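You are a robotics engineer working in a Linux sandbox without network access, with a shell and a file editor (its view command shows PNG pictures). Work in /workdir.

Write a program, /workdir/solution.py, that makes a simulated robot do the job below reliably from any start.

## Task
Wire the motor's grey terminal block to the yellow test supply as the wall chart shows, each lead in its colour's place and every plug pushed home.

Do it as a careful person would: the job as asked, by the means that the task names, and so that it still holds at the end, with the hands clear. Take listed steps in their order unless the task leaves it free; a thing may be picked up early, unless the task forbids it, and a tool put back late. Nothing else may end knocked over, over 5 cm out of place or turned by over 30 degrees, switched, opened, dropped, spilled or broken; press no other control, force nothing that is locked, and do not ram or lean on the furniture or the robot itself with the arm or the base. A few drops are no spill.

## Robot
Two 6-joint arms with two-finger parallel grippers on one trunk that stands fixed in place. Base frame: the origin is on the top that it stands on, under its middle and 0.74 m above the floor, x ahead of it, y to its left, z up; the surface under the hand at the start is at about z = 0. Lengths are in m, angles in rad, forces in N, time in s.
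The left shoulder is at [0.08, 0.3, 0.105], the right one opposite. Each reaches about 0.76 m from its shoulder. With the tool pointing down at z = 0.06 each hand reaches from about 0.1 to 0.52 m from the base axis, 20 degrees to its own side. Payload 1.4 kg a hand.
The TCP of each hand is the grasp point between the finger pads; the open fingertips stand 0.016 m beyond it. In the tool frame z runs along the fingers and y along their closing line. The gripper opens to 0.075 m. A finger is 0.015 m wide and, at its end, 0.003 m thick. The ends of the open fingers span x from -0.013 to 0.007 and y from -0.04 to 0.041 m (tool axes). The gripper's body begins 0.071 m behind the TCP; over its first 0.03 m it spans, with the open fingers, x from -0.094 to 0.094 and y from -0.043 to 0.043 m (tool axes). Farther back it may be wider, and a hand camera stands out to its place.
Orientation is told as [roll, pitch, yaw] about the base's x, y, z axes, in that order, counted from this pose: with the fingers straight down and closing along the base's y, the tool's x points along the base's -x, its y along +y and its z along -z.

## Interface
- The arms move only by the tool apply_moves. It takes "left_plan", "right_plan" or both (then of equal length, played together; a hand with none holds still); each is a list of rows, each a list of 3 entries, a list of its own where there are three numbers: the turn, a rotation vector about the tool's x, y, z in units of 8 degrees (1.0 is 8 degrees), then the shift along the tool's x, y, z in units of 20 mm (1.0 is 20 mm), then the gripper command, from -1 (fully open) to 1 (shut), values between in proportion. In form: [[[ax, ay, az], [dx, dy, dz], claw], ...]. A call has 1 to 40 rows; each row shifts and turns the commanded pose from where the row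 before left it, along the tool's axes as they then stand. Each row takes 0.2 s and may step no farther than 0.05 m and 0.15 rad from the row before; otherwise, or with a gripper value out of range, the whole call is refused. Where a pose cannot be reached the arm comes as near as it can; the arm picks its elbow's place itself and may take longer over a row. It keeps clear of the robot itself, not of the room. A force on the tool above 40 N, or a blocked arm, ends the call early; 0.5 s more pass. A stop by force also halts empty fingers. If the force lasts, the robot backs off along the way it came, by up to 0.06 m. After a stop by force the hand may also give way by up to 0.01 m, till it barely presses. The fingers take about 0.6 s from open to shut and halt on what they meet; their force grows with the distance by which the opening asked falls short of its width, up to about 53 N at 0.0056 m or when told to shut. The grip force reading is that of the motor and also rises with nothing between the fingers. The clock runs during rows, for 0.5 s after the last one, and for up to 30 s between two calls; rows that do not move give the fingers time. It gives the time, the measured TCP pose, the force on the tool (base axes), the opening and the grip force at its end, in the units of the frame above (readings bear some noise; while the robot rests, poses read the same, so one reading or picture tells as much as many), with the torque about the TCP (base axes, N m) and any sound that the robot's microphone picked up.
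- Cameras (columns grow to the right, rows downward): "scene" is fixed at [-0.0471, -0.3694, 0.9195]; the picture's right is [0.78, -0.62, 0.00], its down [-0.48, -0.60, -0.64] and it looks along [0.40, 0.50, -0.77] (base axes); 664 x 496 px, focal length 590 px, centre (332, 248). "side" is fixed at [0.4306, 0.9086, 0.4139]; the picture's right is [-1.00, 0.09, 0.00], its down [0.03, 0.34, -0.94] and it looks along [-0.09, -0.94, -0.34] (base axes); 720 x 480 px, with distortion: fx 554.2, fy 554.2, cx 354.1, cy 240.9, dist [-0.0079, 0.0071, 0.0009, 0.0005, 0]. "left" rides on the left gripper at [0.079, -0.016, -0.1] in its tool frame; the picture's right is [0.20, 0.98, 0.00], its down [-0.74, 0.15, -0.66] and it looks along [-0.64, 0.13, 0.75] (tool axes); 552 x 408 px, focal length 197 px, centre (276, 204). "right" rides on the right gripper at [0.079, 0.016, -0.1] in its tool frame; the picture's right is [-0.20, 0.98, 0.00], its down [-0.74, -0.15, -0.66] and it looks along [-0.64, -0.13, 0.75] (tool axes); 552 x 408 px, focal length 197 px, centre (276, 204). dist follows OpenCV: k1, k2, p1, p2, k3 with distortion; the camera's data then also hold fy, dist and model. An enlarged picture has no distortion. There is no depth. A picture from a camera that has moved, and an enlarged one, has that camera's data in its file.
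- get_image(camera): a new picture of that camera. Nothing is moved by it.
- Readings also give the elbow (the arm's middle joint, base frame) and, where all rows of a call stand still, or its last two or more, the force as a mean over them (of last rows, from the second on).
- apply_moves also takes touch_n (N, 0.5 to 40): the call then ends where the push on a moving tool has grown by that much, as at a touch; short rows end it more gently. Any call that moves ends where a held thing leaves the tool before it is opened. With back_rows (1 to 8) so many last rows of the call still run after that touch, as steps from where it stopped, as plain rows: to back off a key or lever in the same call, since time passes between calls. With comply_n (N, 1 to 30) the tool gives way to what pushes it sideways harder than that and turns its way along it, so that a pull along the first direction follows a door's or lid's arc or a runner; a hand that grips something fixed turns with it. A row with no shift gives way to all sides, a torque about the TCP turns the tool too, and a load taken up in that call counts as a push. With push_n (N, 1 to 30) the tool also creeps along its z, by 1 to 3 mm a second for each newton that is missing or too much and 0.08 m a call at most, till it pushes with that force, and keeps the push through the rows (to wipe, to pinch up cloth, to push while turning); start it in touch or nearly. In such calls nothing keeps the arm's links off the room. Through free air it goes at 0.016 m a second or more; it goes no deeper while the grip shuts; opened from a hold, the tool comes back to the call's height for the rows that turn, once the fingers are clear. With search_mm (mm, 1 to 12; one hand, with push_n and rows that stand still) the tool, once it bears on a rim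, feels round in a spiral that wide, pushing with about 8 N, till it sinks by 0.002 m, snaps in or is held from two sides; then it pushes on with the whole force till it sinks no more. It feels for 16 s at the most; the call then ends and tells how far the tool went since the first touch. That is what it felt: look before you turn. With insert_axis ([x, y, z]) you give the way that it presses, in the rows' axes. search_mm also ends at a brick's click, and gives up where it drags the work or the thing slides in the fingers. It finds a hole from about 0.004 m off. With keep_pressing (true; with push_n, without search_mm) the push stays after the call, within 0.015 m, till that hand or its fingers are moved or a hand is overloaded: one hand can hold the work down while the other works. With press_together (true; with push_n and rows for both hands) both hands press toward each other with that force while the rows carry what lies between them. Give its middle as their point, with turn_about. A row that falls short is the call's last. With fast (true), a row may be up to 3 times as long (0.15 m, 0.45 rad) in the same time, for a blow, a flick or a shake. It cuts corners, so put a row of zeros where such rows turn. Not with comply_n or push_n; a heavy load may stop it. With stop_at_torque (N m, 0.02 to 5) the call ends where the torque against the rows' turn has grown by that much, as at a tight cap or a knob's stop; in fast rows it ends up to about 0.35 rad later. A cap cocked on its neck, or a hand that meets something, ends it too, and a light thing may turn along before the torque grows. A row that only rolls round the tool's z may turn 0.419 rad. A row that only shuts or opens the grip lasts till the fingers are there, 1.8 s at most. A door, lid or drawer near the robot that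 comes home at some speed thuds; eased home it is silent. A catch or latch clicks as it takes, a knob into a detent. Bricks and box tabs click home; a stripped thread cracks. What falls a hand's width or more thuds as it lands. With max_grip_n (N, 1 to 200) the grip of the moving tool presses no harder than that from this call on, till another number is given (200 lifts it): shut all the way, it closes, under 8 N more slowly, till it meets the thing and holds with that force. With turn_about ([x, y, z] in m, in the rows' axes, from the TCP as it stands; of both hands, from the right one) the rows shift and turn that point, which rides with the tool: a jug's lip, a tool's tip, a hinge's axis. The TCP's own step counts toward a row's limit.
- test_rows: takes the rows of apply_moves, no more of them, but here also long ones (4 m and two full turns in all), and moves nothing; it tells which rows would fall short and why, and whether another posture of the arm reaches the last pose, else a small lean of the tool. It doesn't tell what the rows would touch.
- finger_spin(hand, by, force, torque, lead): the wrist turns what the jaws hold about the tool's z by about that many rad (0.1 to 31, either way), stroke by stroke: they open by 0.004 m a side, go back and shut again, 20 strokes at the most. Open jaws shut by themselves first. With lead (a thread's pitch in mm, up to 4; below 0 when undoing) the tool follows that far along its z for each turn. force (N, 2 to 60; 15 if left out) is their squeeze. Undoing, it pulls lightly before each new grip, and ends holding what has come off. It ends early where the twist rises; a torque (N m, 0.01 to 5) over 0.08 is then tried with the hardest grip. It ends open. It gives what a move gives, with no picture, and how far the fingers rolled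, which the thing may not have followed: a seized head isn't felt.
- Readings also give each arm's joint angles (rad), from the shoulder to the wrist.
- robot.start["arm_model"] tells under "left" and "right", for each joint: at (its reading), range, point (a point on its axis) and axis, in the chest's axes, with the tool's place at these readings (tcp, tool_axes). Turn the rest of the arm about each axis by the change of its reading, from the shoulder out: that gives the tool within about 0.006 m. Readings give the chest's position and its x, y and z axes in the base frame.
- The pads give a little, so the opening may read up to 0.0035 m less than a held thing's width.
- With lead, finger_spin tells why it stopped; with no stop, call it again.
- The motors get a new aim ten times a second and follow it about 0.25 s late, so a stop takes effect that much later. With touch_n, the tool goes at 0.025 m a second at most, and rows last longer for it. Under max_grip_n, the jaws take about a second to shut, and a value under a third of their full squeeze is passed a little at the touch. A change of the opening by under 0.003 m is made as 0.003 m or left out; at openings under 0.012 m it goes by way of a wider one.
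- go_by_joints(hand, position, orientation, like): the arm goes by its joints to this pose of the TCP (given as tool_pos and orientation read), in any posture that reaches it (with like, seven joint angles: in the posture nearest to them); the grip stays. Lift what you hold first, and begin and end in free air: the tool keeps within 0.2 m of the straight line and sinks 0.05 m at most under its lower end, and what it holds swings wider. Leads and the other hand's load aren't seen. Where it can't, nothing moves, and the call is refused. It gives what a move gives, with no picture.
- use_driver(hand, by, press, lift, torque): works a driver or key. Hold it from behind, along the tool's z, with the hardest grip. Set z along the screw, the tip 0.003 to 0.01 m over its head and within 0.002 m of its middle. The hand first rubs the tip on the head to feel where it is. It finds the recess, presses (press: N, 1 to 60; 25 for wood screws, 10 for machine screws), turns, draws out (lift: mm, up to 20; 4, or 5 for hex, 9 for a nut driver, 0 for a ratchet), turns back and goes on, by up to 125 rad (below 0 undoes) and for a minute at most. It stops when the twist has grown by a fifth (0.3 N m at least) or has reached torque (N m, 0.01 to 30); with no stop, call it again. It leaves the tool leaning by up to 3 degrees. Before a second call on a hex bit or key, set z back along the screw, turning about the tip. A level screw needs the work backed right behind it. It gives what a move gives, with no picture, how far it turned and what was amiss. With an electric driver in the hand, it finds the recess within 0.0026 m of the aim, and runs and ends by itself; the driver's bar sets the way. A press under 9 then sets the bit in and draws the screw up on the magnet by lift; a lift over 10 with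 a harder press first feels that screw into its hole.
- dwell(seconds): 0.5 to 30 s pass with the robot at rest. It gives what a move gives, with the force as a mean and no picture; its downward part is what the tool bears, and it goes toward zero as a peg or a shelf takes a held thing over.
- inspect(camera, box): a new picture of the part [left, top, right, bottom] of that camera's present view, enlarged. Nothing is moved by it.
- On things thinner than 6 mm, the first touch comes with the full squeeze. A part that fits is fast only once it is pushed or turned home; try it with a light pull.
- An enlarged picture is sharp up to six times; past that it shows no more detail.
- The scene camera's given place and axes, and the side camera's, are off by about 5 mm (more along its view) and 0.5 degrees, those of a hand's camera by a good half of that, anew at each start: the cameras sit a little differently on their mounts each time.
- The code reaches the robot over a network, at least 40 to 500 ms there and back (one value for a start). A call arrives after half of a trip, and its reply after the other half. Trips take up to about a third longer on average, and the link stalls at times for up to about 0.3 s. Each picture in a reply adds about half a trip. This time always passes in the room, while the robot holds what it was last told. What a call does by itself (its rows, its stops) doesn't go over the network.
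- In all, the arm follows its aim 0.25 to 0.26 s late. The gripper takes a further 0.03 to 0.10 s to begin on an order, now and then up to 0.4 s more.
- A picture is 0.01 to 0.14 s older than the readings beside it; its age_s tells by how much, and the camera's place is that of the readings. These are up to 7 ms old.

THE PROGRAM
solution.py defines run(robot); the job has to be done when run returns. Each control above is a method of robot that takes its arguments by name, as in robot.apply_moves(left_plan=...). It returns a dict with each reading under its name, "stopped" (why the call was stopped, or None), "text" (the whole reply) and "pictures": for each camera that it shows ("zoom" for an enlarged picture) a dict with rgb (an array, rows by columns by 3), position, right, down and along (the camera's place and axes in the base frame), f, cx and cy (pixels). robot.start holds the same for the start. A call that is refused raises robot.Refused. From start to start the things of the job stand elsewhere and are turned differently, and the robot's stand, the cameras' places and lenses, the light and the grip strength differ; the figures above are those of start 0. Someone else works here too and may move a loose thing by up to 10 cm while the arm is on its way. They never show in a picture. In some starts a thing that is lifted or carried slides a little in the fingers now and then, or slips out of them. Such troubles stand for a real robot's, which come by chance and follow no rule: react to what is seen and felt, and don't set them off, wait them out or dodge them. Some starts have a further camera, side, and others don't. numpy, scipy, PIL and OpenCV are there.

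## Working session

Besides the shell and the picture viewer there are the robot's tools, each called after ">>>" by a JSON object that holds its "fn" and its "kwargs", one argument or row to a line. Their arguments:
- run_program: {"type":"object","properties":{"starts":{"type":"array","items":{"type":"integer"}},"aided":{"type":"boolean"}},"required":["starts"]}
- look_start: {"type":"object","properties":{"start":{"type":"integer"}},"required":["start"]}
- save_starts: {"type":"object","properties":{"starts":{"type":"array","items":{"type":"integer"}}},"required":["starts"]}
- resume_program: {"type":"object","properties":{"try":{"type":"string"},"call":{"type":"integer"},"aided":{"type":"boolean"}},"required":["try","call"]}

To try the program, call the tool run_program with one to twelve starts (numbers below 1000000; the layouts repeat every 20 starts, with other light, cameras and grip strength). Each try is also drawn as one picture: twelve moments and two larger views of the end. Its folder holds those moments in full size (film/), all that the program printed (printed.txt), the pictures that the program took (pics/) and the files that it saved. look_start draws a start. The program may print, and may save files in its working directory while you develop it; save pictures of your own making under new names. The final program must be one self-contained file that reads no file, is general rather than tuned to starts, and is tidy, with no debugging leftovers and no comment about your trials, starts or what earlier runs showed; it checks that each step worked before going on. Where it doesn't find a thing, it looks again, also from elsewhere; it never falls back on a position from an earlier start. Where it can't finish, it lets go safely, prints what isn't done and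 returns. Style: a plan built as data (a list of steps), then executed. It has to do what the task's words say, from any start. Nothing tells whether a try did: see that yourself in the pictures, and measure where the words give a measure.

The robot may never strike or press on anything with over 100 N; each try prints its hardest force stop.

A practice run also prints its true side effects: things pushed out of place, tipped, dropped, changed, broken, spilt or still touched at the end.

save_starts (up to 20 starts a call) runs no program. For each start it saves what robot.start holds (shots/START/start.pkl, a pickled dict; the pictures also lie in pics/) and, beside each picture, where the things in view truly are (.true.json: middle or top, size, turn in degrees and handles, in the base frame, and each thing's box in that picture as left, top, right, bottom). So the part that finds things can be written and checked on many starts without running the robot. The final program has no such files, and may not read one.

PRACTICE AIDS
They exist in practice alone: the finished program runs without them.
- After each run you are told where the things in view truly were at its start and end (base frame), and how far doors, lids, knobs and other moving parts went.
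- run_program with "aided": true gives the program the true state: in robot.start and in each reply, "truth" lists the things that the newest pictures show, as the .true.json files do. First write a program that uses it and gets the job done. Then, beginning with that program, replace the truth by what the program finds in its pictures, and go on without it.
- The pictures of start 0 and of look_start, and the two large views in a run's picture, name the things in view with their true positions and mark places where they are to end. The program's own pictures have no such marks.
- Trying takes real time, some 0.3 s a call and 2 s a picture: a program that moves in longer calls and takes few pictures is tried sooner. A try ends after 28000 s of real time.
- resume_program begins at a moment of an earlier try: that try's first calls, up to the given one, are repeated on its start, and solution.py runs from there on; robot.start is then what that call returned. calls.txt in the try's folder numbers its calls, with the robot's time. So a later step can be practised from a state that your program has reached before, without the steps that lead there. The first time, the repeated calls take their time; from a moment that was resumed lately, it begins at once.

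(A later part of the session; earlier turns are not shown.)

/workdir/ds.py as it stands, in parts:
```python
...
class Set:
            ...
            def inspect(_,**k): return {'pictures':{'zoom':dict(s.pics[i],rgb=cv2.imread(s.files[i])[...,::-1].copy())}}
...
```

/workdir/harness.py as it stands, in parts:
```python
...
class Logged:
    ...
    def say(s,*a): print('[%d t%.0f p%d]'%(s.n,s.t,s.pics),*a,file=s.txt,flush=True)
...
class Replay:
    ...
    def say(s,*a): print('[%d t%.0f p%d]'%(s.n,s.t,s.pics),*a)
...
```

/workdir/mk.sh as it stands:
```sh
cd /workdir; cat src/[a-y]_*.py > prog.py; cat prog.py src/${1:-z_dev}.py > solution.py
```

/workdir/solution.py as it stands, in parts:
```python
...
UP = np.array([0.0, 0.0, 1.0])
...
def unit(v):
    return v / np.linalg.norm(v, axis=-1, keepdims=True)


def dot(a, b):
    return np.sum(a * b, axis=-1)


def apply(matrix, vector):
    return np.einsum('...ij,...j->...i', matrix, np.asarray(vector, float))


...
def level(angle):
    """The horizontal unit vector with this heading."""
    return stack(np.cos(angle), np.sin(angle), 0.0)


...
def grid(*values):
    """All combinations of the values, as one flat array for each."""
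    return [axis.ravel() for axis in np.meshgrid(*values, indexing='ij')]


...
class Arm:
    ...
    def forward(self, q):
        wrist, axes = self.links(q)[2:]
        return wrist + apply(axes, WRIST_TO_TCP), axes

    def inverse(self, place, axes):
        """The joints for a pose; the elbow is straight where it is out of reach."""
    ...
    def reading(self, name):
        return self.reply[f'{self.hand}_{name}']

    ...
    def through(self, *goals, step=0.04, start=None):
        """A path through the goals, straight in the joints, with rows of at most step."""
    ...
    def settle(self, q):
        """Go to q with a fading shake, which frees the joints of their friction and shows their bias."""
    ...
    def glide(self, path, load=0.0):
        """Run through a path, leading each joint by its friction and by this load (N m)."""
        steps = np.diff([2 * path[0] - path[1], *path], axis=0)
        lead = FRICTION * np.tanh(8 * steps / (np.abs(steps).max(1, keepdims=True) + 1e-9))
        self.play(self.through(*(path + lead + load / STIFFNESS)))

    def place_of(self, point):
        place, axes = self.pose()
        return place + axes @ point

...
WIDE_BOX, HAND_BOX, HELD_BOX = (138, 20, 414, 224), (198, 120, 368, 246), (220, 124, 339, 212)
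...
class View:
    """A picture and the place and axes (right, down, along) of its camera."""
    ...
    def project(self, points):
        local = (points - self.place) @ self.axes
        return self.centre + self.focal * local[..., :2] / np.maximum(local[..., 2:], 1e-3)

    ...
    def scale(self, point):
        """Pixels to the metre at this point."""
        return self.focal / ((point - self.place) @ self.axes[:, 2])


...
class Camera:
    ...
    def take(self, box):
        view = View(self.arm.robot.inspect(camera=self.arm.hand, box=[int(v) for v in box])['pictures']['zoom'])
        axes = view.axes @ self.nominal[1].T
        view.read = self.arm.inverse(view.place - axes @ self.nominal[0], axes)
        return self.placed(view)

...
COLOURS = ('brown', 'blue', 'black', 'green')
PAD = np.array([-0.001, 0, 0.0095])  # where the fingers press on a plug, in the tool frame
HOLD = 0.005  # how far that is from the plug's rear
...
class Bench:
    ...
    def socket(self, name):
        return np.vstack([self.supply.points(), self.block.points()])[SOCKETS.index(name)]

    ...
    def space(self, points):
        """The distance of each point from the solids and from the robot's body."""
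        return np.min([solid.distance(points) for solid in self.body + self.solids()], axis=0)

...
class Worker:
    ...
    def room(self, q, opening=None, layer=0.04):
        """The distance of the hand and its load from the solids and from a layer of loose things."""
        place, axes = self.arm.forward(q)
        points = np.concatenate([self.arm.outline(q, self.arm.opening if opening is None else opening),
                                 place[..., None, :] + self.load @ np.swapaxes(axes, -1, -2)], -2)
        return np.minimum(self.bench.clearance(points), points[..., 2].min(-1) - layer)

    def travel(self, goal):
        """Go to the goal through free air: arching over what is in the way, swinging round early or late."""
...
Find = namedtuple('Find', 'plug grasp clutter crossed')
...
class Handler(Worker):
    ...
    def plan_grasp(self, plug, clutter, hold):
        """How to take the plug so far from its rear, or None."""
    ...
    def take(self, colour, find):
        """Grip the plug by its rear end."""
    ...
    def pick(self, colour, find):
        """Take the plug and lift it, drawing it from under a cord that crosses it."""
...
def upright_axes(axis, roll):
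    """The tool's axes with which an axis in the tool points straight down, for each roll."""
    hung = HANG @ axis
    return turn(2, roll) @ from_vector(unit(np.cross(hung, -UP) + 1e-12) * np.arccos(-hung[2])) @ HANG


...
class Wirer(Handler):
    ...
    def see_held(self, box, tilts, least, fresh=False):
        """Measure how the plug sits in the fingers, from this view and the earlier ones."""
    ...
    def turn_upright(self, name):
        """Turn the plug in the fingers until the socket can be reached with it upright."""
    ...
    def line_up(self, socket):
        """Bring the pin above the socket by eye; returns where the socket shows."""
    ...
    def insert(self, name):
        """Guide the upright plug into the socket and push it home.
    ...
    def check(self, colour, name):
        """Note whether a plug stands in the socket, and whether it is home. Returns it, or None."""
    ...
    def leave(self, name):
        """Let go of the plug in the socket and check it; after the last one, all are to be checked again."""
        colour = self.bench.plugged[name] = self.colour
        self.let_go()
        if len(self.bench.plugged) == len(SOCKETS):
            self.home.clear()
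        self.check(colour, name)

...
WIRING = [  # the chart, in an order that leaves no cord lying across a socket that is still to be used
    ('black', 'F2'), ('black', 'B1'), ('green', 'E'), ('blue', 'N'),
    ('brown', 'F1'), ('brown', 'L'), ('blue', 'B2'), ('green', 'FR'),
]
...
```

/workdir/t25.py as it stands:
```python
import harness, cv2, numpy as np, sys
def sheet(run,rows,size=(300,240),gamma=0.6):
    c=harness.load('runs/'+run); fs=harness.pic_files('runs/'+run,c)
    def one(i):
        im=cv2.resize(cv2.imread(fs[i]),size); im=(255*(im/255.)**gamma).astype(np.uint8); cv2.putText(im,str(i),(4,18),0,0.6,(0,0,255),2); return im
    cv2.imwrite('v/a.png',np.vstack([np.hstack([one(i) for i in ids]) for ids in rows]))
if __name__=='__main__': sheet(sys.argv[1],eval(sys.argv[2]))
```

```bash
cd /workdir; cat harness.py
```

```text
"""dev only: log every call, replay logs"""
import pickle, time, glob, json, os, sys, traceback
import numpy as np
np.set_printoptions(precision=4,suppress=True,linewidth=170)
class Logged:
    def __init__(s,robot):
        s._r=robot; s.start=robot.start; s.Refused=robot.Refused; s._f=open('calls.pkl','wb'); s.n=0; s.t=robot.start['t']; s.truth={}
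        s.txt=open('dev.txt','w'); pickle.dump(('start',{},robot.start),s._f); s.pics=0; s.last=robot.start; s.wall={}; s.t0=time.time()
    def say(s,*a): print('[%d t%.0f p%d]'%(s.n,s.t,s.pics),*a,file=s.txt,flush=True)
    def __getattr__(s,name):
        def call(**kw):
            s.n+=1
            t0=time.time()
            try: r=getattr(s._r,name)(**kw); s.wall[name]=s.wall.get(name,0)+time.time()-t0
            except s.Refused as e:
                s.say('REFUSED',name,e); raise
            s.t=r.get('t',s.t); slim=dict(r); s.last=r
            if r.get('pictures') and name=='get_image': slim['pictures']={}
            elif r.get('pictures'):
                slim['pictures']={k:{a:b for a,b in v.items() if a!='rgb'} for k,v in r['pictures'].items()}; s.pics+=1
            pickle.dump((name,kw,slim),s._f); s._f.flush()
            extra=[l for l in r.get('text','').split('\n') if l and not l.startswith(('stops so far','t:','left_','right_','chest','left joints','right joints'))]
            if extra and name not in('inspect','get_image'): s.say('  !',name,extra)
            return r
        return call
def load(run):
    out=[]
    with open(run+'/calls.pkl','rb') as f:
        while True:
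            try: out.append(pickle.load(f))
            except EOFError: return out
def pic_files(run,calls):
    fs=sorted(glob.glob(run+'/pics/*_zoom.png'),key=lambda p:int(os.path.basename(p).split('_')[0]))
    n=sum(c[0]=='inspect' for c in calls)
    return fs[len(fs)-n:]
class Replay:
    class Refused(Exception): pass
    def __init__(s,run):
        s.calls=load(run); s.start=s.calls[0][2]; s.n=0; s.files=pic_files(run,s.calls); s.pics=0; s.t=0
    def say(s,*a): print('[%d t%.0f p%d]'%(s.n,s.t,s.pics),*a)
    def __getattr__(s,name):
        def call(**kw):
            import cv2
            s.n+=1; nm,k,r=s.calls[s.n]; assert nm==name,(s.n,nm,name)
            if name=='inspect':
                r=dict(r); r['pictures']={'zoom':dict(r['pictures']['zoom'],rgb=cv2.imread(s.files[s.pics])[...,::-1].copy())}; s.pics+=1
            s.t=r.get('t',s.t); s.last=r
            return r
        return call
def brief(v):
    n=type(v).__name__
    if n=='Plug':
        if v.boss is None: return 'Held(a%.1f rear%s tip%s)'%(np.degrees(np.arctan2(v.axis[0],v.axis[2])),(v.along(0)*1e3).round(1),(v.tip()*1e3).round(1))
        return 'Plug(%s ax%s boss%s)'%((v.middle*1e3).round(0),v.axis.round(2),v.boss.round(1))
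    if n=='Grasp': return 'Grasp(c%.2f o%.3f t%.0f)'%(v.cost,v.opening,np.degrees(v.tilt))
    if n=='Find': return 'Find(%s %s%s)'%(brief(v.plug),brief(v.grasp),' CROSSED'*int(v.crossed))
    if n=='View': return 'V%s'%getattr(v,'no','')
    if isinstance(v,(tuple,list)): return '('+' '.join(brief(x) for x in v[:5])+')'
    if isinstance(v,np.ndarray): return str(v.round(4)) if v.size<=6 else '.'
    if isinstance(v,float): return '%.4g'%v
    if isinstance(v,dict): return '.'
    return str(v)
def trace(G,robot):
    """log calls of the program's main functions; keep what the fits saw in fits.pkl"""
    depth=[0]; fits=open('fits.pkl','wb') if isinstance(robot,Logged) else None
    def wrap(owner,name,method,enter=False):
        get=owner.get if isinstance(owner,dict) else lambda n:getattr(owner,n,None)
        f=get(name)
        if f is None: return
        def g(*a,**k):
            b=a[1:] if method else a
            quiet=name=='fit_plug' and len(a[0])<2
            if enter: robot.say(' '*depth[0]+'>',name,brief(b))
            depth[0]+=1
            try: r=f(*a,**k)
            except G['Trouble'] as e:
                if not getattr(e,'told',0): robot.say(' '*depth[0]+'TROUBLE in',name,e); e.told=1
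                raise
            except Exception as e:
                if not getattr(e,'told',0): robot.say('TROUBLE BUG',name,repr(e),traceback.format_exc()); e.told=1
                raise
            finally: depth[0]-=1
            if quiet: return r
            extra=''
            if name in('trim','nod'): extra='at %s'%((a[0].place_of(a[1])-(a[2] if name=='trim' else [0,0,a[2]]))*1e3).round(1); b=()
            if name=='press': extra='tip %s F %s'%(((a[0].arm.place_of(a[0].held.tip())-a[1])*1e3).round(1),a[0].arm.reading('ft_force')); b=a[3:]
            if name=='settle': extra='bias %s off %s'%((a[0].bias*1e3).round(),((a[0].aim-a[1])*1e3).round()); b=()
            if name=='fit_standing': extra='GAP %.1f %.2f'%(1e3*(r[0].along(0.031)[2]-a[2][2]),r[1])
            if name=='loosen': extra=a[0].arm.reading('gripper_force')
            if name=='plan_pivot': r0=r; extra='at %s in %s'%(r[1][:2].round(2),r[2][:2].round()); robot.say(' '*depth[0]+name,extra); return r
            if not enter or r is not None and name!='survey': robot.say(' '*depth[0]+name,'' if enter else brief(b),'->',brief(r),extra)
            if name=='survey': robot.say({c:(np.array(v)[:4,:2]*1e3).round().astype(int).tolist() if v else [] for c,v in a[0].guesses.items()})
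            if name=='insert': robot.say('DONE',b[0])
            if name=='find_racks': robot.say([x.pose for x in a[0].bench.rows()],a[0].arm.errors,a[0].camera.errors)
            if fits and name in('fit_plug','refit_plug','fit_held','fit_socket'):
                vs=a[0] if isinstance(a[0],list) else [a[0]]
                r0=r[0] if name=='fit_socket' else (r[0].middle,r[0].axis,r[0].boss)
                pickle.dump((name,[(v.no,v.place,v.axes) for v in vs],r0,r[1]),fits); fits.flush()
            return r
        if isinstance(owner,dict): owner[name]=g
        else: setattr(owner,name,g)
    take=G['Camera'].take
    def take2(s,box):
        v=take(s,box); v.no=robot.pics-1; return v
    G['Camera'].take=take2
    for n in('fit_plug','refit_plug','fit_held','fit_socket','fit_standing'): wrap(G,n,False)
    for n in('trim','nod','settle'): wrap(G['Arm'],n,True)
    for n in('press','close_on','loosen','plan_pivot','covered'): wrap(G['Wirer'],n,True)
    for n in('seek','withdraw','find_sockets','find_row','calibrate','find_racks','survey','examine','pick','pivot','turn_upright','insert','fetch','plan_pinch','lay_down','check','sweep','recover','wire','peck','mend'): wrap(G['Wirer'],n,True,True)
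    G['PREPARATION'][:]=[getattr(G['Wirer'],f.__name__) for f in G['PREPARATION']]
```

```bash
cd /workdir && python3 -c "
import t25
t25.sheet('024_start48',[[73,74,77,78],[79,80,82,85],[81,86,88,89]],size=(400,296))
"
```

```text
(no output)
```

View /workdir/v/a.png

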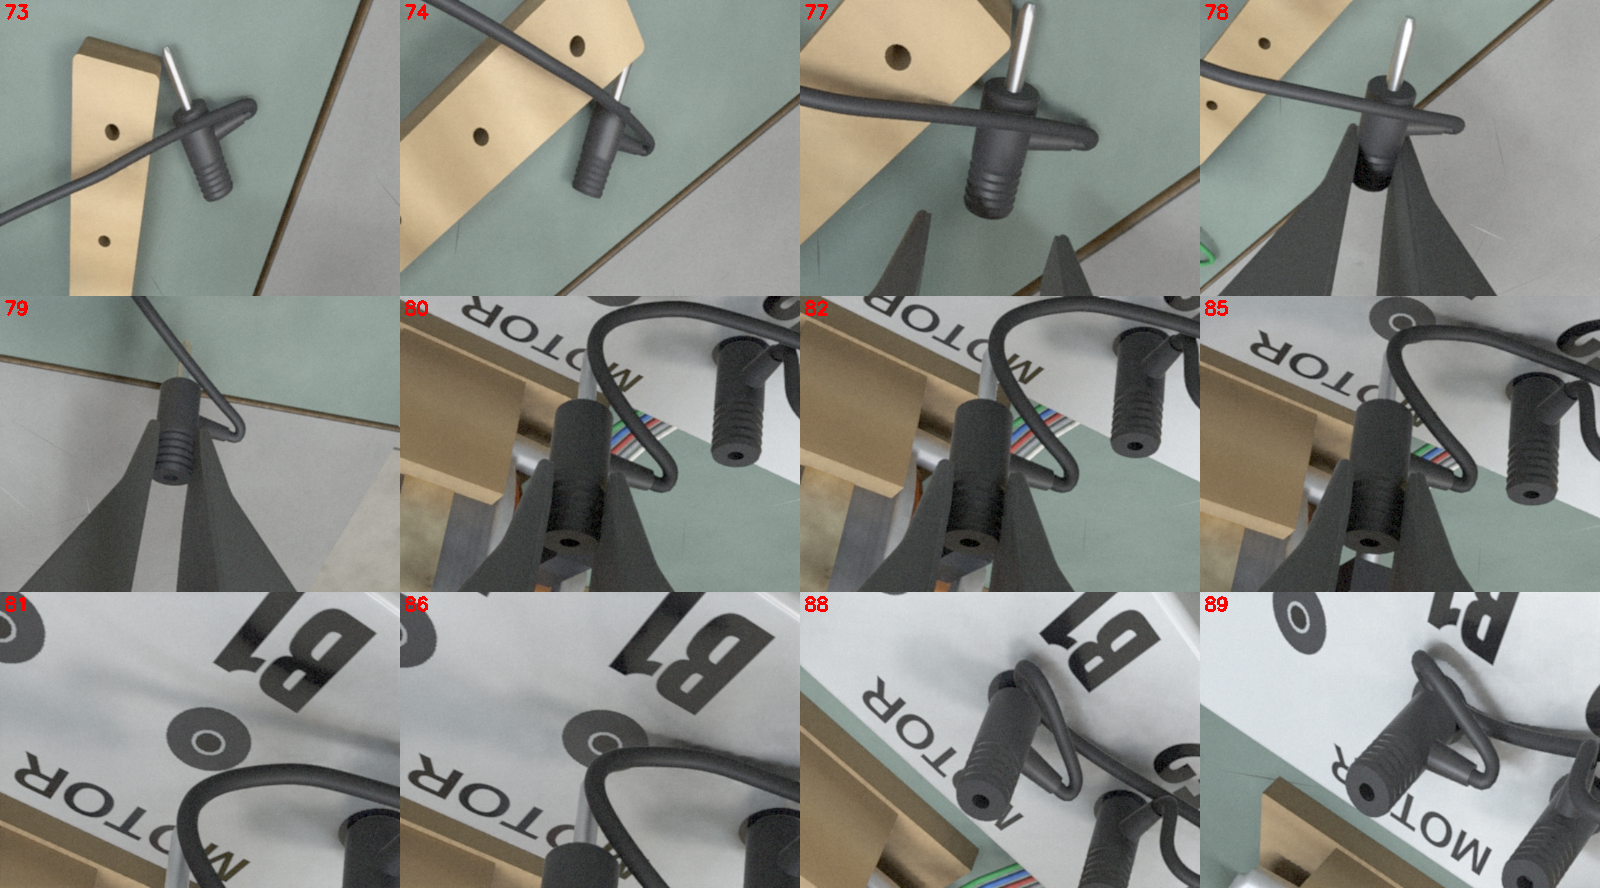

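```bash
cd /workdir && cat src/f_job.py | sed -n 1,175p; cat src/e_bench.py | sed -n 60,133p
```

```text
# ---------------------------------------------------------------------------- looking around

SURVEY_BOXES = ((38, 0, 276, 176), (276, 0, 514, 176))


class Worker:
    """An arm with its camera: moves clear of things, looks, and calibrates itself."""

    def __init__(self, robot, hand):
        self.arm = Arm(robot, hand)
        self.camera = Camera(self.arm)
        self.bench = Bench(self.arm)
        self.sightings = []
        self.tips = self.white = self.tour = None
        self.colour, self.load = None, np.zeros((0, 3))
        self.leads, self.guesses = {}, {}
        self.arm.reply = robot.dwell(seconds=0.5)
        self.arm.jump(self.arm.joints())

    def room(self, q, opening=None, layer=0.04):
        """The distance of the hand and its load from the solids and from a layer of loose things."""
        place, axes = self.arm.forward(q)
        points = np.concatenate([self.arm.outline(q, self.arm.opening if opening is None else opening),
                                 place[..., None, :] + self.load @ np.swapaxes(axes, -1, -2)], -2)
        return np.minimum(self.bench.clearance(points), points[..., 2].min(-1) - layer)

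    def travel(self, goal):
        """Go to the goal through free air: arching over what is in the way, swinging round early or late."""
        arm, start, best = self.arm, self.arm.aim, None
        wanted = min(0.03, self.room(start) - 0.002, self.room(goal) - 0.002)
        least = min(0.04, arm.margin(start), arm.margin(goal))
        share, arch = np.linspace(0, 1, 5)[:, None], np.array([0, 1, 1, 1, 0])[:, None]
        detours = product((0, 0.08, 0.16, 0.3, -0.1), (0, 0.15, 0.3, 0.5), (0, 0.5, -0.5))
        for rise, outward, early in sorted(detours, key=np.linalg.norm):
            shares = np.clip(share + early * (1 - np.abs(2 * share - 1)) * [1, -1, -1, -1, -1, -1], 0, 1)
            knots = start + shares * (goal - start) - arch * [0, rise, outward, 0, 0, 0]
            way = np.linspace(knots[:-1], knots[1:], 16, endpoint=False)
            lack = max(wanted - self.room(way[::4]).min(), 0) + max(least - arm.margin(way).min(), 0) / 3
            if best is None or lack < best[0] - 1e-4:
                best = lack, knots
            if lack < 1e-4:
                break
        if best[0] > 0.02:
            raise Trouble('there is no free way')
        arm.play(arm.through(*best[1][1:], step=0.02 if self.colour else 0.04) + [goal])
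        if np.linalg.norm(arm.pose()[0] - arm.forward(goal)[0]) > 0.04:
            raise Snag('the hand is held back')

    def viewpoints(self, target, distance, rows=(80, 120)):
        """Joints from which the target shows in the free part of the picture, and the lines of sight."""
        roll, pitch, swing, row = grid(np.radians(np.arange(-90, 91, 22.5)), np.radians(np.arange(-60, 31, 10)),
                                       np.radians([-20, 0, 20]), rows)
        offset, turned = self.camera.mount()
        slopes = self.camera.whole.slopes(stack(WIDTH / 2, row))
        sight = unit(stack(slopes[:, 0], slopes[:, 1], 1.0)) @ turned.T
        axes = turn(2, heading(target - self.arm.base)) @ turn(1, pitch) @ turn(0, swing) @ turn(2, roll) @ HANG
        q = self.arm.inverse(target - apply(axes, offset + distance * sight), axes)
        sights = apply(axes, sight)
        usable = (self.arm.margin(q) > 0.08) & (sights[:, 2] < -0.65)
        usable[usable] = self.room(q[usable]) > 0.02
        return q[usable], sights[usable]

    def approach(self, q, shift, stop=0.0):
        """Travel to q shifted by so much, and come in straight until stop is left of the way."""
        near = self.arm.shifted(q, unit(shift) * stop)
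        path = self.arm.line(near, shift - unit(shift) * stop)
        self.travel(path[-1])
        self.arm.glide(path[::-1])

    def look_at(self, target, distance, sight=-UP, square=0.0, unlike=()):
        """Bring the camera to see the target, as nearly along this line of sight as it can.

        With square, the picture's width is kept across the bench; unlike are lines of sight to keep
        away from. Returns the line of sight, or None if it did not get there.
        """
        around = target + np.vstack([0.015 * level(np.arange(6) * np.pi / 3), 0 * UP]) + 0.002 * UP
        for stretch in (1, 1.25, 1.5, 2):
            q, sights = self.viewpoints(target, distance * stretch)
            if not len(q):
                continue
            eyes, axes = self.camera.pose(q)
            hidden = self.bench.hides(eyes[:, None], around).mean(-1)
            cost = (np.linalg.norm(sights - sight, axis=1) + 0.15 * np.linalg.norm(q - self.arm.aim, axis=1)
                    + square * np.abs(axes[:, 0, 0]) + 4 * hidden)
            for other in unlike:
                cost += 3 * np.maximum(0.6 - np.linalg.norm(sights - other, axis=1), 0)
            for best in np.argsort(cost)[:9:4]:
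                with suppress(Trouble):
                    self.travel(q[best])
                    return sights[best]
        return None

    def look_around(self, target, half_height, count=3):
        """Enlarged views of the target from different sides."""
        self.arm.grip(0)
        views, sights = [], []
        for angle in heading(target - self.arm.base) + np.arange(count) * 2 * np.pi / count:
            sight = self.look_at(target, 0.2, unit(0.4 * level(angle) - UP), unlike=sights)
            if sight is not None:
                sights.append(sight)
                views.append(self.camera.zoom(target, half_height))
        return views

    def find_row(self, row, guesses):
        """Look at the guessed places until the whole row of sockets is seen."""
        for guess in guesses:
            for aside in (0, 0.4, -0.4):
                if self.look_at(np.r_[guess[:2], row.top], 0.22, unit(np.array([0.5, aside, -1])), square=2) is None:
                    break
                view = self.camera.take((96, 0, 456, 266))
                points = dark_spots(view, row.top, row.radius)
                around = points[:, None] + 0.012 * level(np.arange(12) * np.pi / 6)
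                _, green, blue = np.moveaxis(sample(blur(view.rgb, 1), view.project(around)), -1, 0)
                yellow = np.sum(blue < 0.6 * green, axis=1) >= 3
                points = points[yellow == (row is self.bench.supply)]
                gaps = np.linalg.norm(points[:, None] - points, axis=2)
                points = points[(np.abs(gaps - row.pitch) < 0.25 * row.pitch).any(1)]
                if not len(points):
                    continue
                points, guess = points[np.argsort(-points[:, 1])], points.mean(0)
                steps = np.diff(points, axis=0)
                if len(points) == row.count and np.abs(steps - steps.mean(0)).max() < 0.2 * row.pitch:
                    row.pose = np.r_[guess, heading(steps.mean(0))]
                    return self.sight_rows(view, whole=True)
        raise Trouble('the sockets are not found')

    def find_sockets(self):
        """Find the supply's sockets where the scene camera shows yellow or else in a sweep, then the block's."""
        arm, supply = self.arm, self.bench.supply
        scene = View(arm.robot.get_image(camera='scene')['pictures']['scene'])
        self.find_row(supply, yellow_things(scene) + [arm.base + 0.35 * level(angle) for angle in (0, 0.7, -0.7)])
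        self.find_row(self.bench.block, [supply.pose[:3] + step * level(supply.pose[3]) for step in (0.245, 0.2, 0.3)])

    def sight_rows(self, view, whole=False):
        """Note the sockets and holes that show where they are known, or with whole, the rows that show in full."""
        view = self.camera.placed(view)
        for row in self.bench.rows():
            spots = dark_spots(view, row.top, row.radius)
            for shift in spots - row.pose[:3] if whole else [0 * UP]:
                pairs = np.argwhere(distance_matrix(row.points() + shift, spots) < 0.3 * row.pitch)
                if not whole or len(pairs) == row.count and np.linalg.norm(shift) < 1.5 * row.pitch:
                    self.sightings += [(row, place, view.read, view.slopes(view.project(spots[k]))) for place, k in pairs]

    def adjust(self):
        """Fit the joints' errors, the camera's mount and the rows to all sightings."""
        arm, camera, rows = self.arm, self.camera, self.bench.rows()
        owners, places, reads, slopes = zip(*self.sightings)
        firsts = np.cumsum([0] + [row.count for row in rows])
        index = [firsts[rows.index(row)] + place for row, place in zip(owners, places)]
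        reads, slopes = np.array(reads), np.array(slopes)
        spread = np.r_[0.002, [0.05] * 5, [0.01] * 4, [0.003] * 3, [0.006] * 3]
        usual = np.r_[USUAL_ERRORS, np.zeros(6)]
        before = np.array([row.pose for row in rows])
        before[:, 2] = [row.top for row in rows]

        def misses(x):
            poses = x[16:].reshape(-1, 4)
            points = np.vstack([row.points(pose) for row, pose in zip(rows, poses)])[index]
            place, axes = camera.pose(reads + arm.error(reads, x[:10]), x[10:16])
            local = np.einsum('ni,nij->nj', points - place, axes)
            parts = [(local[:, :2] - slopes * local[:, 2:]) / 0.0006, (x[:16] - usual) / spread,
                     (poses - before) / [0.05, 0.05, 0.0004, 0.3]]
            if self.tips is not None:
                offset, turned = camera.mount(x[10:16])
                local = (FINGERTIPS - offset) @ turned
                parts.append((local[:, :2] - self.tips * local[:, 2:]) / 0.0003)
            return np.concatenate([part.ravel() for part in parts])

        guess = np.r_[arm.errors, camera.errors, before.ravel()]
        x = least_squares(misses, guess, loss='soft_l1', f_scale=2, x_scale=0.01).x
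        asked = arm.aim - arm.error(arm.aim - arm.error(arm.aim))
        arm.errors, camera.errors = x[:10], x[10:16]
        arm.aim = asked + arm.error(asked)
        for row, pose in zip(rows, x[16:].reshape(-1, 4)):
            row.pose = pose
        return np.median(values[values[:, 2] < np.log(235), :2], axis=0)

    def boxes(self):
        """The idle arm, the supply, the block, the motor, the wall and the rear of the next workplace."""
        solids = [self.other_arm]
        if self.supply.pose is not None:
            solids.append(self.supply.solid(0.147, 0.045, 0.04))
        if self.block.pose is not None:
            middle, angle = self.block.pose[:3], self.block.pose[3]
            ahead = level(angle + np.pi / 2)
            solids += [self.block.solid(0.23, 0.045, 0.04),
                       Solid(middle + 0.15 * ahead, angle, 0.2, 0.16, 0.135),
                       Solid(middle + 0.37 * ahead, angle, 2.0, 0.2, 1.0),
                       Solid(middle + 0.17 * ahead + 0.54 * level(angle), angle, 0.6, 0.2, 0.3)]
        return solids

    def solids(self):
        plugs = [Solid(self.socket(name), 0, 0.018, 0.018, self.socket(name)[2] + BODY_LENGTH)
                 for name in self.plugged]
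        racks = [rack.solid(RACK_LENGTH, RACK_WIDTH / 2, RACK_WIDTH / 2) for rack in self.racks]
        return self.boxes() + racks + plugs

    def clearance(self, points):
        """The least distance of each set of points from the solids."""
        return np.min([solid.distance(points).min(-1) for solid in self.solids()], axis=0)

    def space(self, points):
        """The distance of each point from the solids and from the robot's body."""
        return np.min([solid.distance(points) for solid in self.body + self.solids()], axis=0)

    def front(self):
        """The level way from the sockets toward the robot."""
        return level(self.block.pose[3] - np.pi / 2)

    def middle(self):
        """The middle of the open part of the bench before the sockets."""
        return (self.supply.pose[:3] + self.block.pose[:3]) / 2 * [1, 1, 0] + 0.16 * self.front()

    def on_bench(self, points):
        """Which of the points lie in that open part."""
        local = (points - self.middle()) @ turn(2, heading(self.front()))
        return (np.abs(local[..., :2]) < [0.24, 0.4]).all(-1) & np.all(
            [solid.distance(points) > 0 for solid in self.body + self.boxes()], 0)

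    def hides(self, eye, points):
        return np.any([solid.hides(eye, points) for solid in self.body + self.solids()], 0)

    def shows(self, view, points):
        """Which of the points lie in the view's picture with no fixed thing before them."""
        pixels = view.project(points)
        inside = ((pixels > 0) & (pixels < np.array(view.rgb.shape[1::-1]) - 1)).all(-1)
        return inside & ~np.any([solid.hides(view.place, points) for solid in self.body + self.boxes()], 0)


def fit_rack(views, masks, guess):
    """The pose of the rack that the wood masks show near the guess, and how well it fits."""
    along, across = np.linspace(-0.06, 0.06, 7), np.array([-0.006, 0.006])
    edge = np.r_[[(x, side * RACK_WIDTH / 2, 0) for x in along for side in (-1, 1)],
                 [(side * RACK_LENGTH / 2, y, 0) for y in across for side in (-1, 1, -1, 1)]]
    ways = np.trunc(edge / [RACK_LENGTH / 2, RACK_WIDTH / 2, 1] * 1.001)

    def score(x):
        inner, outer = (stack(x[:, 0], x[:, 1], RACK_TOP)[:, None] + (edge + step * ways) @ turn(2, -x[:, 2])
                        for step in (-0.004, 0.004))
        steps = np.array([sample(mask, view.project(inner), np.nan) - np.minimum(*(
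            sample(mask, view.project(outer * [1, 1, level]), np.nan) for level in (0, 1)))
            for view, mask in zip(views, masks)])
        return (np.nansum(steps, 0) / np.maximum(np.isfinite(steps).sum(0), 1)).mean(-1)

    angle, shift = grid(np.radians(np.arange(0, 180, 6)), np.arange(-0.07, 0.071, 0.01))
    best, quality = search(score, np.c_[guess[:2] + shift[:, None] * level(angle)[:, :2], angle], [0.005, 0.005, 0.05])
    return np.r_[best[:2], RACK_TOP, best[2]], quality
```

```bash
cd /workdir && sed -n 175,310p src/f_job.py; sed -n 1,110p src/d_plug.py
```

```text
            row.pose = pose
        return 0.0006 * np.median(np.abs(misses(x)[:slopes.size]))

    def calibrate(self):
        """See the sockets from many postures, and the fingertips with them."""
        targets = [self.bench.socket(name) for name in ('N', 'F2', 'B2')]
        options = np.vstack([self.viewpoints(target, distance, rows=(100,))[0]
                             for target in targets for distance in (0.18, 0.25)])
        chosen = [self.arm.aim]
        for _ in range(12):
            gaps = np.linalg.norm((options[:, None] - np.array(chosen)) * [2, 1, 1, 1, 1, 0.5], axis=2)
            chosen.append(options[np.argmax(gaps.min(1))])
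        views, left = [], chosen[1:]
        while left:
            with suppress(Trouble):
                self.travel(left.pop(np.argmin([np.abs(q - self.arm.aim).max() for q in left])))
                views.append(self.camera.take(WIDE_BOX))
                self.sight_rows(views[-1], whole=True)
                self.adjust()
        self.tips = fingertips(views)
        for _ in range(2):
            self.adjust()
            self.sightings = []
            for view in views:
                self.sight_rows(view)
            if len({sighting[:2] for sighting in self.sightings}) < len(SOCKETS):
                raise Trouble('not all sockets are seen')
        if self.adjust() > 0.0015:
            raise Trouble('the pictures of the sockets do not agree')
        self.white = self.bench.white([self.camera.placed(view) for view in views])

    def survey_poses(self, ground):
        """A few postures from which all these points on the bench are seen well."""
        arm = self.arm
        yaw, out, high, pitch, roll = grid(arm.side * np.radians(np.arange(-90, 136, 15)), np.arange(0.1, 0.5, 0.08),
                                           (0.14, 0.2), np.radians([-45, -25, 0, 20]), np.radians([-80, 0, 80]))
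        q = arm.inverse(arm.base + out[:, None] * level(yaw) + np.outer(high, UP),
                        turn(2, yaw) @ turn(1, pitch) @ turn(2, roll) @ HANG)
        q = q[arm.margin(q) > 0.08]
        q = q[self.room(q, 0) > 0.035]
        place, axes = self.camera.pose(q)
        way = ground - place[:, None]
        local = way @ axes
        pixels = self.camera.whole.centre + self.camera.whole.focal * local[..., :2] / np.maximum(local[..., 2:], 1e-3)
        seen = (np.abs(pixels - [276, 88]) < [225, 78]).all(-1) & (local[..., 2] > 0)
        seen &= ~self.bench.hides(place[:, None], ground)
        quality = seen * np.clip((-unit(way)[..., 2] - 0.5) / 0.25, 0, 1) * np.clip((0.45 - local[..., 2]) / 0.12, 0, 1)
        poses, covered = [], np.zeros(len(ground))
        while True:
            gains = np.maximum(quality - covered, 0).sum(1)
            if gains.max() < 0.015 * len(ground):
                return sorted(poses, key=lambda joints: joints[0])
            poses.append(q[np.argmax(gains)])
            covered = np.maximum(covered, quality[np.argmax(gains)])

    def survey(self):
        """Look over the bench; note where the leads lie and, the likeliest first, where plugs may."""
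        bench = self.bench
        if self.tour is None:
            ground = bench.middle() + stack(*grid(np.arange(-0.22, 0.22, 0.025), np.arange(-0.38, 0.36, 0.025)), 0.005)
            self.tour = self.survey_poses(ground[bench.space(ground) > 0.01])
        if abs(self.tour[-1][0] - self.arm.aim[0]) < abs(self.tour[0][0] - self.arm.aim[0]):
            self.tour.reverse()
        self.arm.jump(self.arm.aim)
        self.arm.grip(0)
        views = []
        for q in self.tour:
            with suppress(Trouble):
                self.travel(q)
                views += [self.camera.take(box) for box in SURVEY_BOXES]
        paints = [paint(view, self.white, view.focal / 0.27) for view in views]
        for colour in COLOURS:
            lead, fits = [], []
            for view, masks in zip(views, paints):
                rows, columns = np.nonzero(blur(masks[colour], 1.5)[::4, ::4] > 0.75)
                points = view.at_height(4.0 * stack(columns, rows), 0.004)
                lead.append(points[self.seen_well(view, points)])
                points = lumps(view, masks[colour], 0.008, 0.0038, 0.011)
                fits += [fit_plug([view], [masks[colour]], point) for point in points[self.seen_well(view, points)]]
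            self.leads[colour] = np.unique(np.round(np.vstack(lead) / 0.004), axis=0) * 0.004
            self.guesses[colour] = []
            for plug, quality, sure in sorted(fits, key=lambda fit: -fit[1] - 0.05 * min(fit[2], 2)):
                if quality > 0.55 and all(np.linalg.norm((plug.middle - other)[:2]) > 0.018
                                          for other in self.guesses[colour]):
                    self.guesses[colour].append(plug.middle)
        return views, paints

    def seen_well(self, view, points):
        steep = unit(view.place - points)[:, 2] > 0.5
        return steep & self.bench.on_bench(points) & self.bench.shows(view, points)

    def find_racks(self):
        """Find the wooden racks in a survey, and take their holes into the calibration."""
        views, paints = self.survey()
        bench, masks = self.bench, [blur(masks['wood'], 2) for masks in paints]
        points = [lumps(view, mask, RACK_TOP, 0.008, 0.025) for view, mask in zip(views, masks)]
        points = np.vstack([some[self.seen_well(view, some)] for view, some in zip(views, points)])
        fits = []
        while len(points):
            fits.append(fit_rack(views, masks, points[0]))
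            pose = fits[-1][0]
            points = points[1:][Solid(pose, pose[3], RACK_LENGTH, RACK_WIDTH, RACK_TOP).distance(points[1:]) > 0.02]
        for pose, quality in sorted(fits, key=lambda fit: -fit[1]):
            if quality > 0.68 and all(np.linalg.norm(pose[:2] - rack.pose[:2]) > 0.1 for rack in bench.racks):
                bench.racks.append(Row(4, RACK_PITCH, RACK_TOP, RACK_HOLE))
                bench.racks[-1].pose = pose
        for rack in bench.racks:
            for view in self.look_around(rack.pose[:3], 0.075, count=4):
                self.sight_rows(view)
        self.adjust()
        for rack in bench.racks:
            rack.proven = len({place for row, place, *_ in self.sightings if row is rack}) > 1
        if not any(rack.proven for rack in bench.racks):
            raise Trouble('no rack is found')

    def withdraw(self):
        self.travel(rest_pose(self.arm, 0))


def yellow_things(view):
    """Roughly where the view shows yellow things on the bench, the largest first."""
    hue, saturation, value = cv2.split(cv2.cvtColor(cv2.GaussianBlur(view.rgb, (0, 0), 1), cv2.COLOR_RGB2HSV))
    yellow = np.uint8((hue >= 17) & (hue <= 35) & (saturation > 150) & (value > 60))
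    _, _, stats, middles = cv2.connectedComponentsWithStats(cv2.morphologyEx(yellow, cv2.MORPH_OPEN, np.ones((5, 5))))
    points = view.at_height(middles[1:][np.argsort(-stats[1:, cv2.CC_STAT_AREA])], 0.7 * SUPPLY_TOP)
    return [point for point in points if 0.2 < point[0] < 0.6 and abs(point[1]) < 0.8]


def rest_pose(arm, yaw):
    """The joints with the hand drawn back and up, turned so far to its own side."""
    yaw *= arm.side
    return arm.inverse(arm.base + 0.22 * level(yaw) + 0.2 * UP, turn(2, yaw) @ turn(1, -0.4) @ HANG)


# ---------------------------------------------------------------------------- colours and plugs

COLOURS = ('brown', 'blue', 'black', 'green')
PAD = np.array([-0.001, 0, 0.0095])  # where the fingers press on a plug, in the tool frame
HOLD = 0.005  # how far that is from the plug's rear


def tints(rgb):
    """The logarithms of green over red, of green over blue, and of the brightness."""
    red, green, blue = np.log(np.moveaxis(blur(rgb, 0.8), -1, 0) + 6)
    return stack(green - red, green - blue, (red + green + blue) / 3)


def ramp(value, low, high):
    return np.clip((value - low) / (high - low), 0, 1).astype(np.float32)


def paint(view, white, scale):
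    """For each colour of lead, and for wood, how surely each pixel shows it (0 to 1)."""
    a, b, light = np.moveaxis(tints(view.rgb) - np.r_[white, 0].astype(np.float32), -1, 0)
    size = int(0.024 * scale) | 1
    dark = cv2.morphologyEx(light, cv2.MORPH_CLOSE, np.ones((size, size), np.uint8)) - light
    return {
        'brown': np.minimum(ramp(-a - 0.5 * b, 0.07, 0.16), ramp(-a, 0.1, 0.28)),
        'blue': ramp(-b, 0.08, 0.42),
        'green': np.minimum(ramp(a, 0.25, 0.55), ramp(b, 0.1, 0.3)),
        'black': np.minimum(ramp(dark - 2.5 * (a + b), -0.1, 0.4) * ramp(dark, 0.15, 0.4),
                            ramp(np.hypot(a, b), 0.28, 0.16)),
        'wood': np.min([ramp(-a - 0.5 * b, 0.16, 0.09), ramp(b, 0.15, 0.27), ramp(b, 0.95, 0.8),
                        ramp(a, 0.02, -0.06)], 0)}


class Plug:
    """One pose of a plug, or many: the middle of its body, and the ways to its pin and to its cord."""

    def __init__(self, middle, axis, boss):
        self.middle, self.axis, self.boss = middle, axis, boss

    @classmethod
    def at(cls, x):
        """From a place, a heading, a dip and a roll."""
        axes = turn(2, x[..., 3]) @ turn(1, x[..., 4]) @ turn(0, x[..., 5])
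        return cls(x[..., :3], axes[..., 0], axes[..., 1])

    def along(self, distance):
        """The point on the axis so far from the rear."""
        return self.middle + (distance - BODY_LENGTH / 2) * self.axis

    def tip(self):
        return self.along(BODY_LENGTH + PIN_LENGTH)

    def outlet(self):
        return self.along(BOSS_FROM_REAR) + BOSS_REACH * self.boss

    def covers(self, view, points):
        """Which of the points the view shows on the plug or at its edge."""
        body = self.along(np.linspace(0.003, BODY_LENGTH - 0.003, 9)[:, None])
        spots = np.vstack([body, self.outlet() - np.outer((0, 0.004, 0.008), self.boss)])
        radii = np.r_[[BODY_RADIUS + 0.003] * 9, [BOSS_RADIUS + 0.0025] * 3]
        gaps = np.cross(unit(points - view.place)[:, None], spots - view.place)
        return (np.linalg.norm(gaps, axis=2) < radii).any(1)


def flanks(eye, start, end, radius, count=6):
    """Points on a cylinder's two straight edges as the eye sees them, and the outward ways there."""
    side = unit(np.cross(end - start, start - eye))[..., None, :]
    line = start[..., None, :] + np.linspace(0, 1, count)[:, None] * (end - start)[..., None, :]
    ways = side * np.repeat([1, -1], count)[:, None]
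    return np.concatenate([line, line], -2) + radius * ways, ways


def cap(eye, middle, outward, radius, count=5, width=0.8):
    """Points on the outline of a cylinder's end as the eye sees it, and the outward ways there."""
    sight = unit(middle - eye)
    slant = dot(sight, outward)[..., None]
    side = unit(np.cross(outward, sight))
    near, ahead = np.sign(slant) * np.cross(outward, side), unit(outward - slant * sight)
    across = np.linspace(-width, width, count)[:, None]
    bulge = np.sqrt(1 - across ** 2)
    points = middle[..., None, :] + radius * (across * side[..., None, :] + bulge * near[..., None, :])
    return points, unit(across * (np.abs(slant) * side)[..., None, :] + bulge * ahead[..., None, :])


def contrast(view, image, edge, step):
    """The image's values just inside an edge less those just outside."""
    points, ways = edge
    inner, outer = (sample(image, view.project(points + shift * ways), np.nan) for shift in (-step, step))
    return np.nan_to_num(inner - outer)


def body_score(view, mask, plug):
    rear, front = plug.along(0), plug.along(BODY_LENGTH)
    edges = (flanks(view.place, plug.along(0.002), plug.along(BODY_LENGTH - 0.002), BODY_RADIUS),
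             cap(view.place, rear, -plug.axis, BODY_RADIUS), cap(view.place, front, plug.axis, BODY_RADIUS))
    inside = flanks(view.place, plug.along(0.004), plug.along(BODY_LENGTH - 0.004), 0.4 * BODY_RADIUS, 4)[0]
    steps = np.concatenate([contrast(view, mask, edge, 0.0016) for edge in edges], -1)
    return 0.7 * steps.mean(-1) + 0.3 * sample(mask, view.project(inside)).mean(-1)


def boss_score(view, mask, plug):
    edge = flanks(view.place, plug.outlet() - 0.006 * plug.boss, plug.outlet(), BOSS_RADIUS, 3)
    sides = contrast(view, mask, edge, 0.0016)
    return np.minimum(sides[..., :3], sides[..., 3:]).mean(-1)


def end_marks(view, plug):
    """How clearly a pin shows before the body, and how clearly ribs show on its rear."""
    image = np.log(blur(view.rgb, 0.0003 * view.scale(plug.middle)) + 15)
    side = unit(np.cross(plug.axis, plug.middle - view.place))
    offsets = np.linspace(-0.005, 0.005, 21)[:, None, None] * side
```

```bash
cd /workdir && cat > res_cfg.py <<'EOF'
RUN='024_start48'
def snap(w,pt,half=0.06,cam='scene'):
    r=w.arm.robot; v=View(r.start['pictures'][cam]); c=v.project(pt); h=max(half*v.scale(pt),42); 
    H,W=(496,664) if cam=='scene' else (480,720)
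    hx=h*W/H; c=np.clip(c,[hx,h],[W-hx,H-h])
    r.inspect(camera=cam,box=[int(c[0]-hx),int(c[1]-h),int(c[0]+hx),int(c[1]+h)]); r.say('SNAP',r.pics-1)
def dev(w):
    arm=w.arm; r=arm.robot
    for c,n in WIRING[:2]: w.bench.plugged[n]=c; w.visits[n]=1
    w.home.add('F2'); w.once_home.add('F2'); w.arm.opening=0
    w.leads={c:np.zeros((0,3)) for c in COLOURS}
    plug=w.check('black','B1'); del w.bench.plugged['B1']
    snap(w,np.array([0.33,0.08,0.02]),0.13)
    find=Find(plug,w.plan_grasp(plug,np.zeros((0,3)),HOLD),None,False)
    w.pick('black',find)
    boss=plug.boss@arm.forward(find.grasp.joints)[1]
    w.see_held(HAND_BOX,np.arange(-120,121,4),0.4,fresh=True)
    anchor=w.tail
    way,roll,rise=grid(np.radians(np.arange(0,360,10)),np.radians(np.arange(0,360,15)),(0.2,0.35))
    ways=unit(level(way)+rise[:,None]*UP); axes=upright_axes(w.held.axis,roll)
    near,far=(arm.inverse(anchor+d*ways-apply(axes,PAD),axes) for d in (0.34,0.48))
    margin=np.minimum(arm.margin(near),arm.margin(far))
    line=anchor+np.linspace(0.03,0.48,30)[:,None]*ways[:,None]
    cost=dot(apply(axes,boss),ways)+20*np.maximum(0.15-margin,0)+50*np.maximum(0.02-w.bench.space(line).min(1),0)+50*np.maximum(0.03-np.minimum(w.room(near),w.room(far)),0)+rise
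    k=np.argmin(cost); r.say('STRETCH',cost[k],ways[k],apply(axes[k],boss),margin[k])
    w.travel(near[k]); arm.settle(near[k])
    w.camera.take((138,60,414,264)); snap(w,anchor+0.2*ways[k],0.2)
    f0=np.array(arm.reading('ft_force'))
    for d in np.arange(0.355,0.481,0.01):
        q=arm.inverse(anchor+d*ways[k]-axes[k]@PAD,axes[k])
        arm.glide(arm.through(q,step=0.004))
        got=(arm.place_of(PAD)-anchor)@ways[k]; f=(np.array(arm.reading('ft_force'))-f0)@ways[k]
        r.say('PULL %.3f got %.4f lag %.1f F %.1f'%(d,got,1e3*(d-got),f))
        if d>0.39: w.camera.take((138,60,414,264))
        if d-got>0.012: break
    snap(w,anchor+0.2*ways[k],0.2)
    arm.glide(arm.through(near[k],step=0.01))
    w.camera.take((138,60,414,264))
    w.turn_upright('B1')
    w.line_up(w.bench.socket('B1'))
    w.camera.take((138,60,414,264)); snap(w,np.array([0.33,0.08,0.02]),0.13)
    w.visits['B1']=0
    w.insert('B1'); w.leave('B1')
    snap(w,np.array([0.33,0.08,0.02]),0.13)
EOF
bash mk.sh z_res; tail -3 solution.py
```

```text
    except Exception:
        import traceback; robot.say(traceback.format_exc())
    robot.say('END',robot.wall,harness.time.time()-robot.t0,harness.time.process_time())
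```

>>> {"fn": "resume_program", "kwargs": {
  "try": "024_start48",
  "call": 292
}}

```text
start 48: the program ran to its end; ended at 533 s after 109 calls; force stops 0; side effects: none; picture: runs/028_start48/film.png
truly, at the start (base frame, m): black lead middle [0.186, 0.211, 0.01]; black plug middle [0.202, 0.392, 0.007], turned 102.0 degrees; black plug middle [0.188, 0.004, 0.005], turned -172.0 degrees; green lead middle [0.203, 0.217, 0.011]; green plug middle [0.231, 0.396, 0.007], turned 169.0 degrees; green plug middle [0.236, 0.007, 0.007], turned 130.0 degrees; brown lead middle [0.266, 0.06, 0.012]; brown plug middle [0.241, 0.255, 0.006], turned -94.0 degrees; brown plug middle [0.222, -0.036, 0.007], turned -85.0 degrees; blue lead middle [0.243, 0.076, 0.009]; blue plug middle [0.151, 0.268, 0.007], turned -62.0 degrees; inlet filter middle [0.415, -0.25, 0.014], turned -90.0 degrees; valve diaphragm middle [0.35, -0.275, 0.007], turned 90.0 degrees; valve plunger middle [0.337, -0.21, 0.019], turned 90.0 degrees; valve diaphragm middle [0.29, -0.275, 0.007], turned 90.0 degrees; valve diaphragm middle [0.23, -0.275, 0.007], turned 90.0 degrees
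truly, at the end (base frame, m): black lead middle [0.333, 0.075, 0.054]; black plug middle [0.415, 0.035, 0.047], turned 85.0 degrees; black plug middle [0.41, 0.071, 0.047], turned -172.0 degrees; green lead middle [0.311, 0.232, 0.006]; green plug middle [0.419, 0.381, 0.006], turned 143.0 degrees; green plug middle [0.235, 0.03, 0.007], turned 98.0 degrees; brown lead middle [0.265, 0.059, 0.012]; brown plug middle [0.242, 0.254, 0.007], turned -93.0 degrees; brown plug middle [0.219, -0.036, 0.007], turned -88.0 degrees; blue lead middle [0.244, 0.076, 0.009]; blue plug middle [0.151, 0.268, 0.007], turned -62.0 degrees; valve diaphragm middle [0.23, -0.275, 0.007], turned 90.0 degrees; valve diaphragm middle [0.29, -0.275, 0.007], turned 90.0 degrees; valve diaphragm middle [0.35, -0.275, 0.007], turned 90.0 degrees; valve plunger middle [0.253, -0.21, 0.019], turned 90.0 degrees; valve plunger middle [0.295, -0.21, 0.019], turned 90.0 degrees
```

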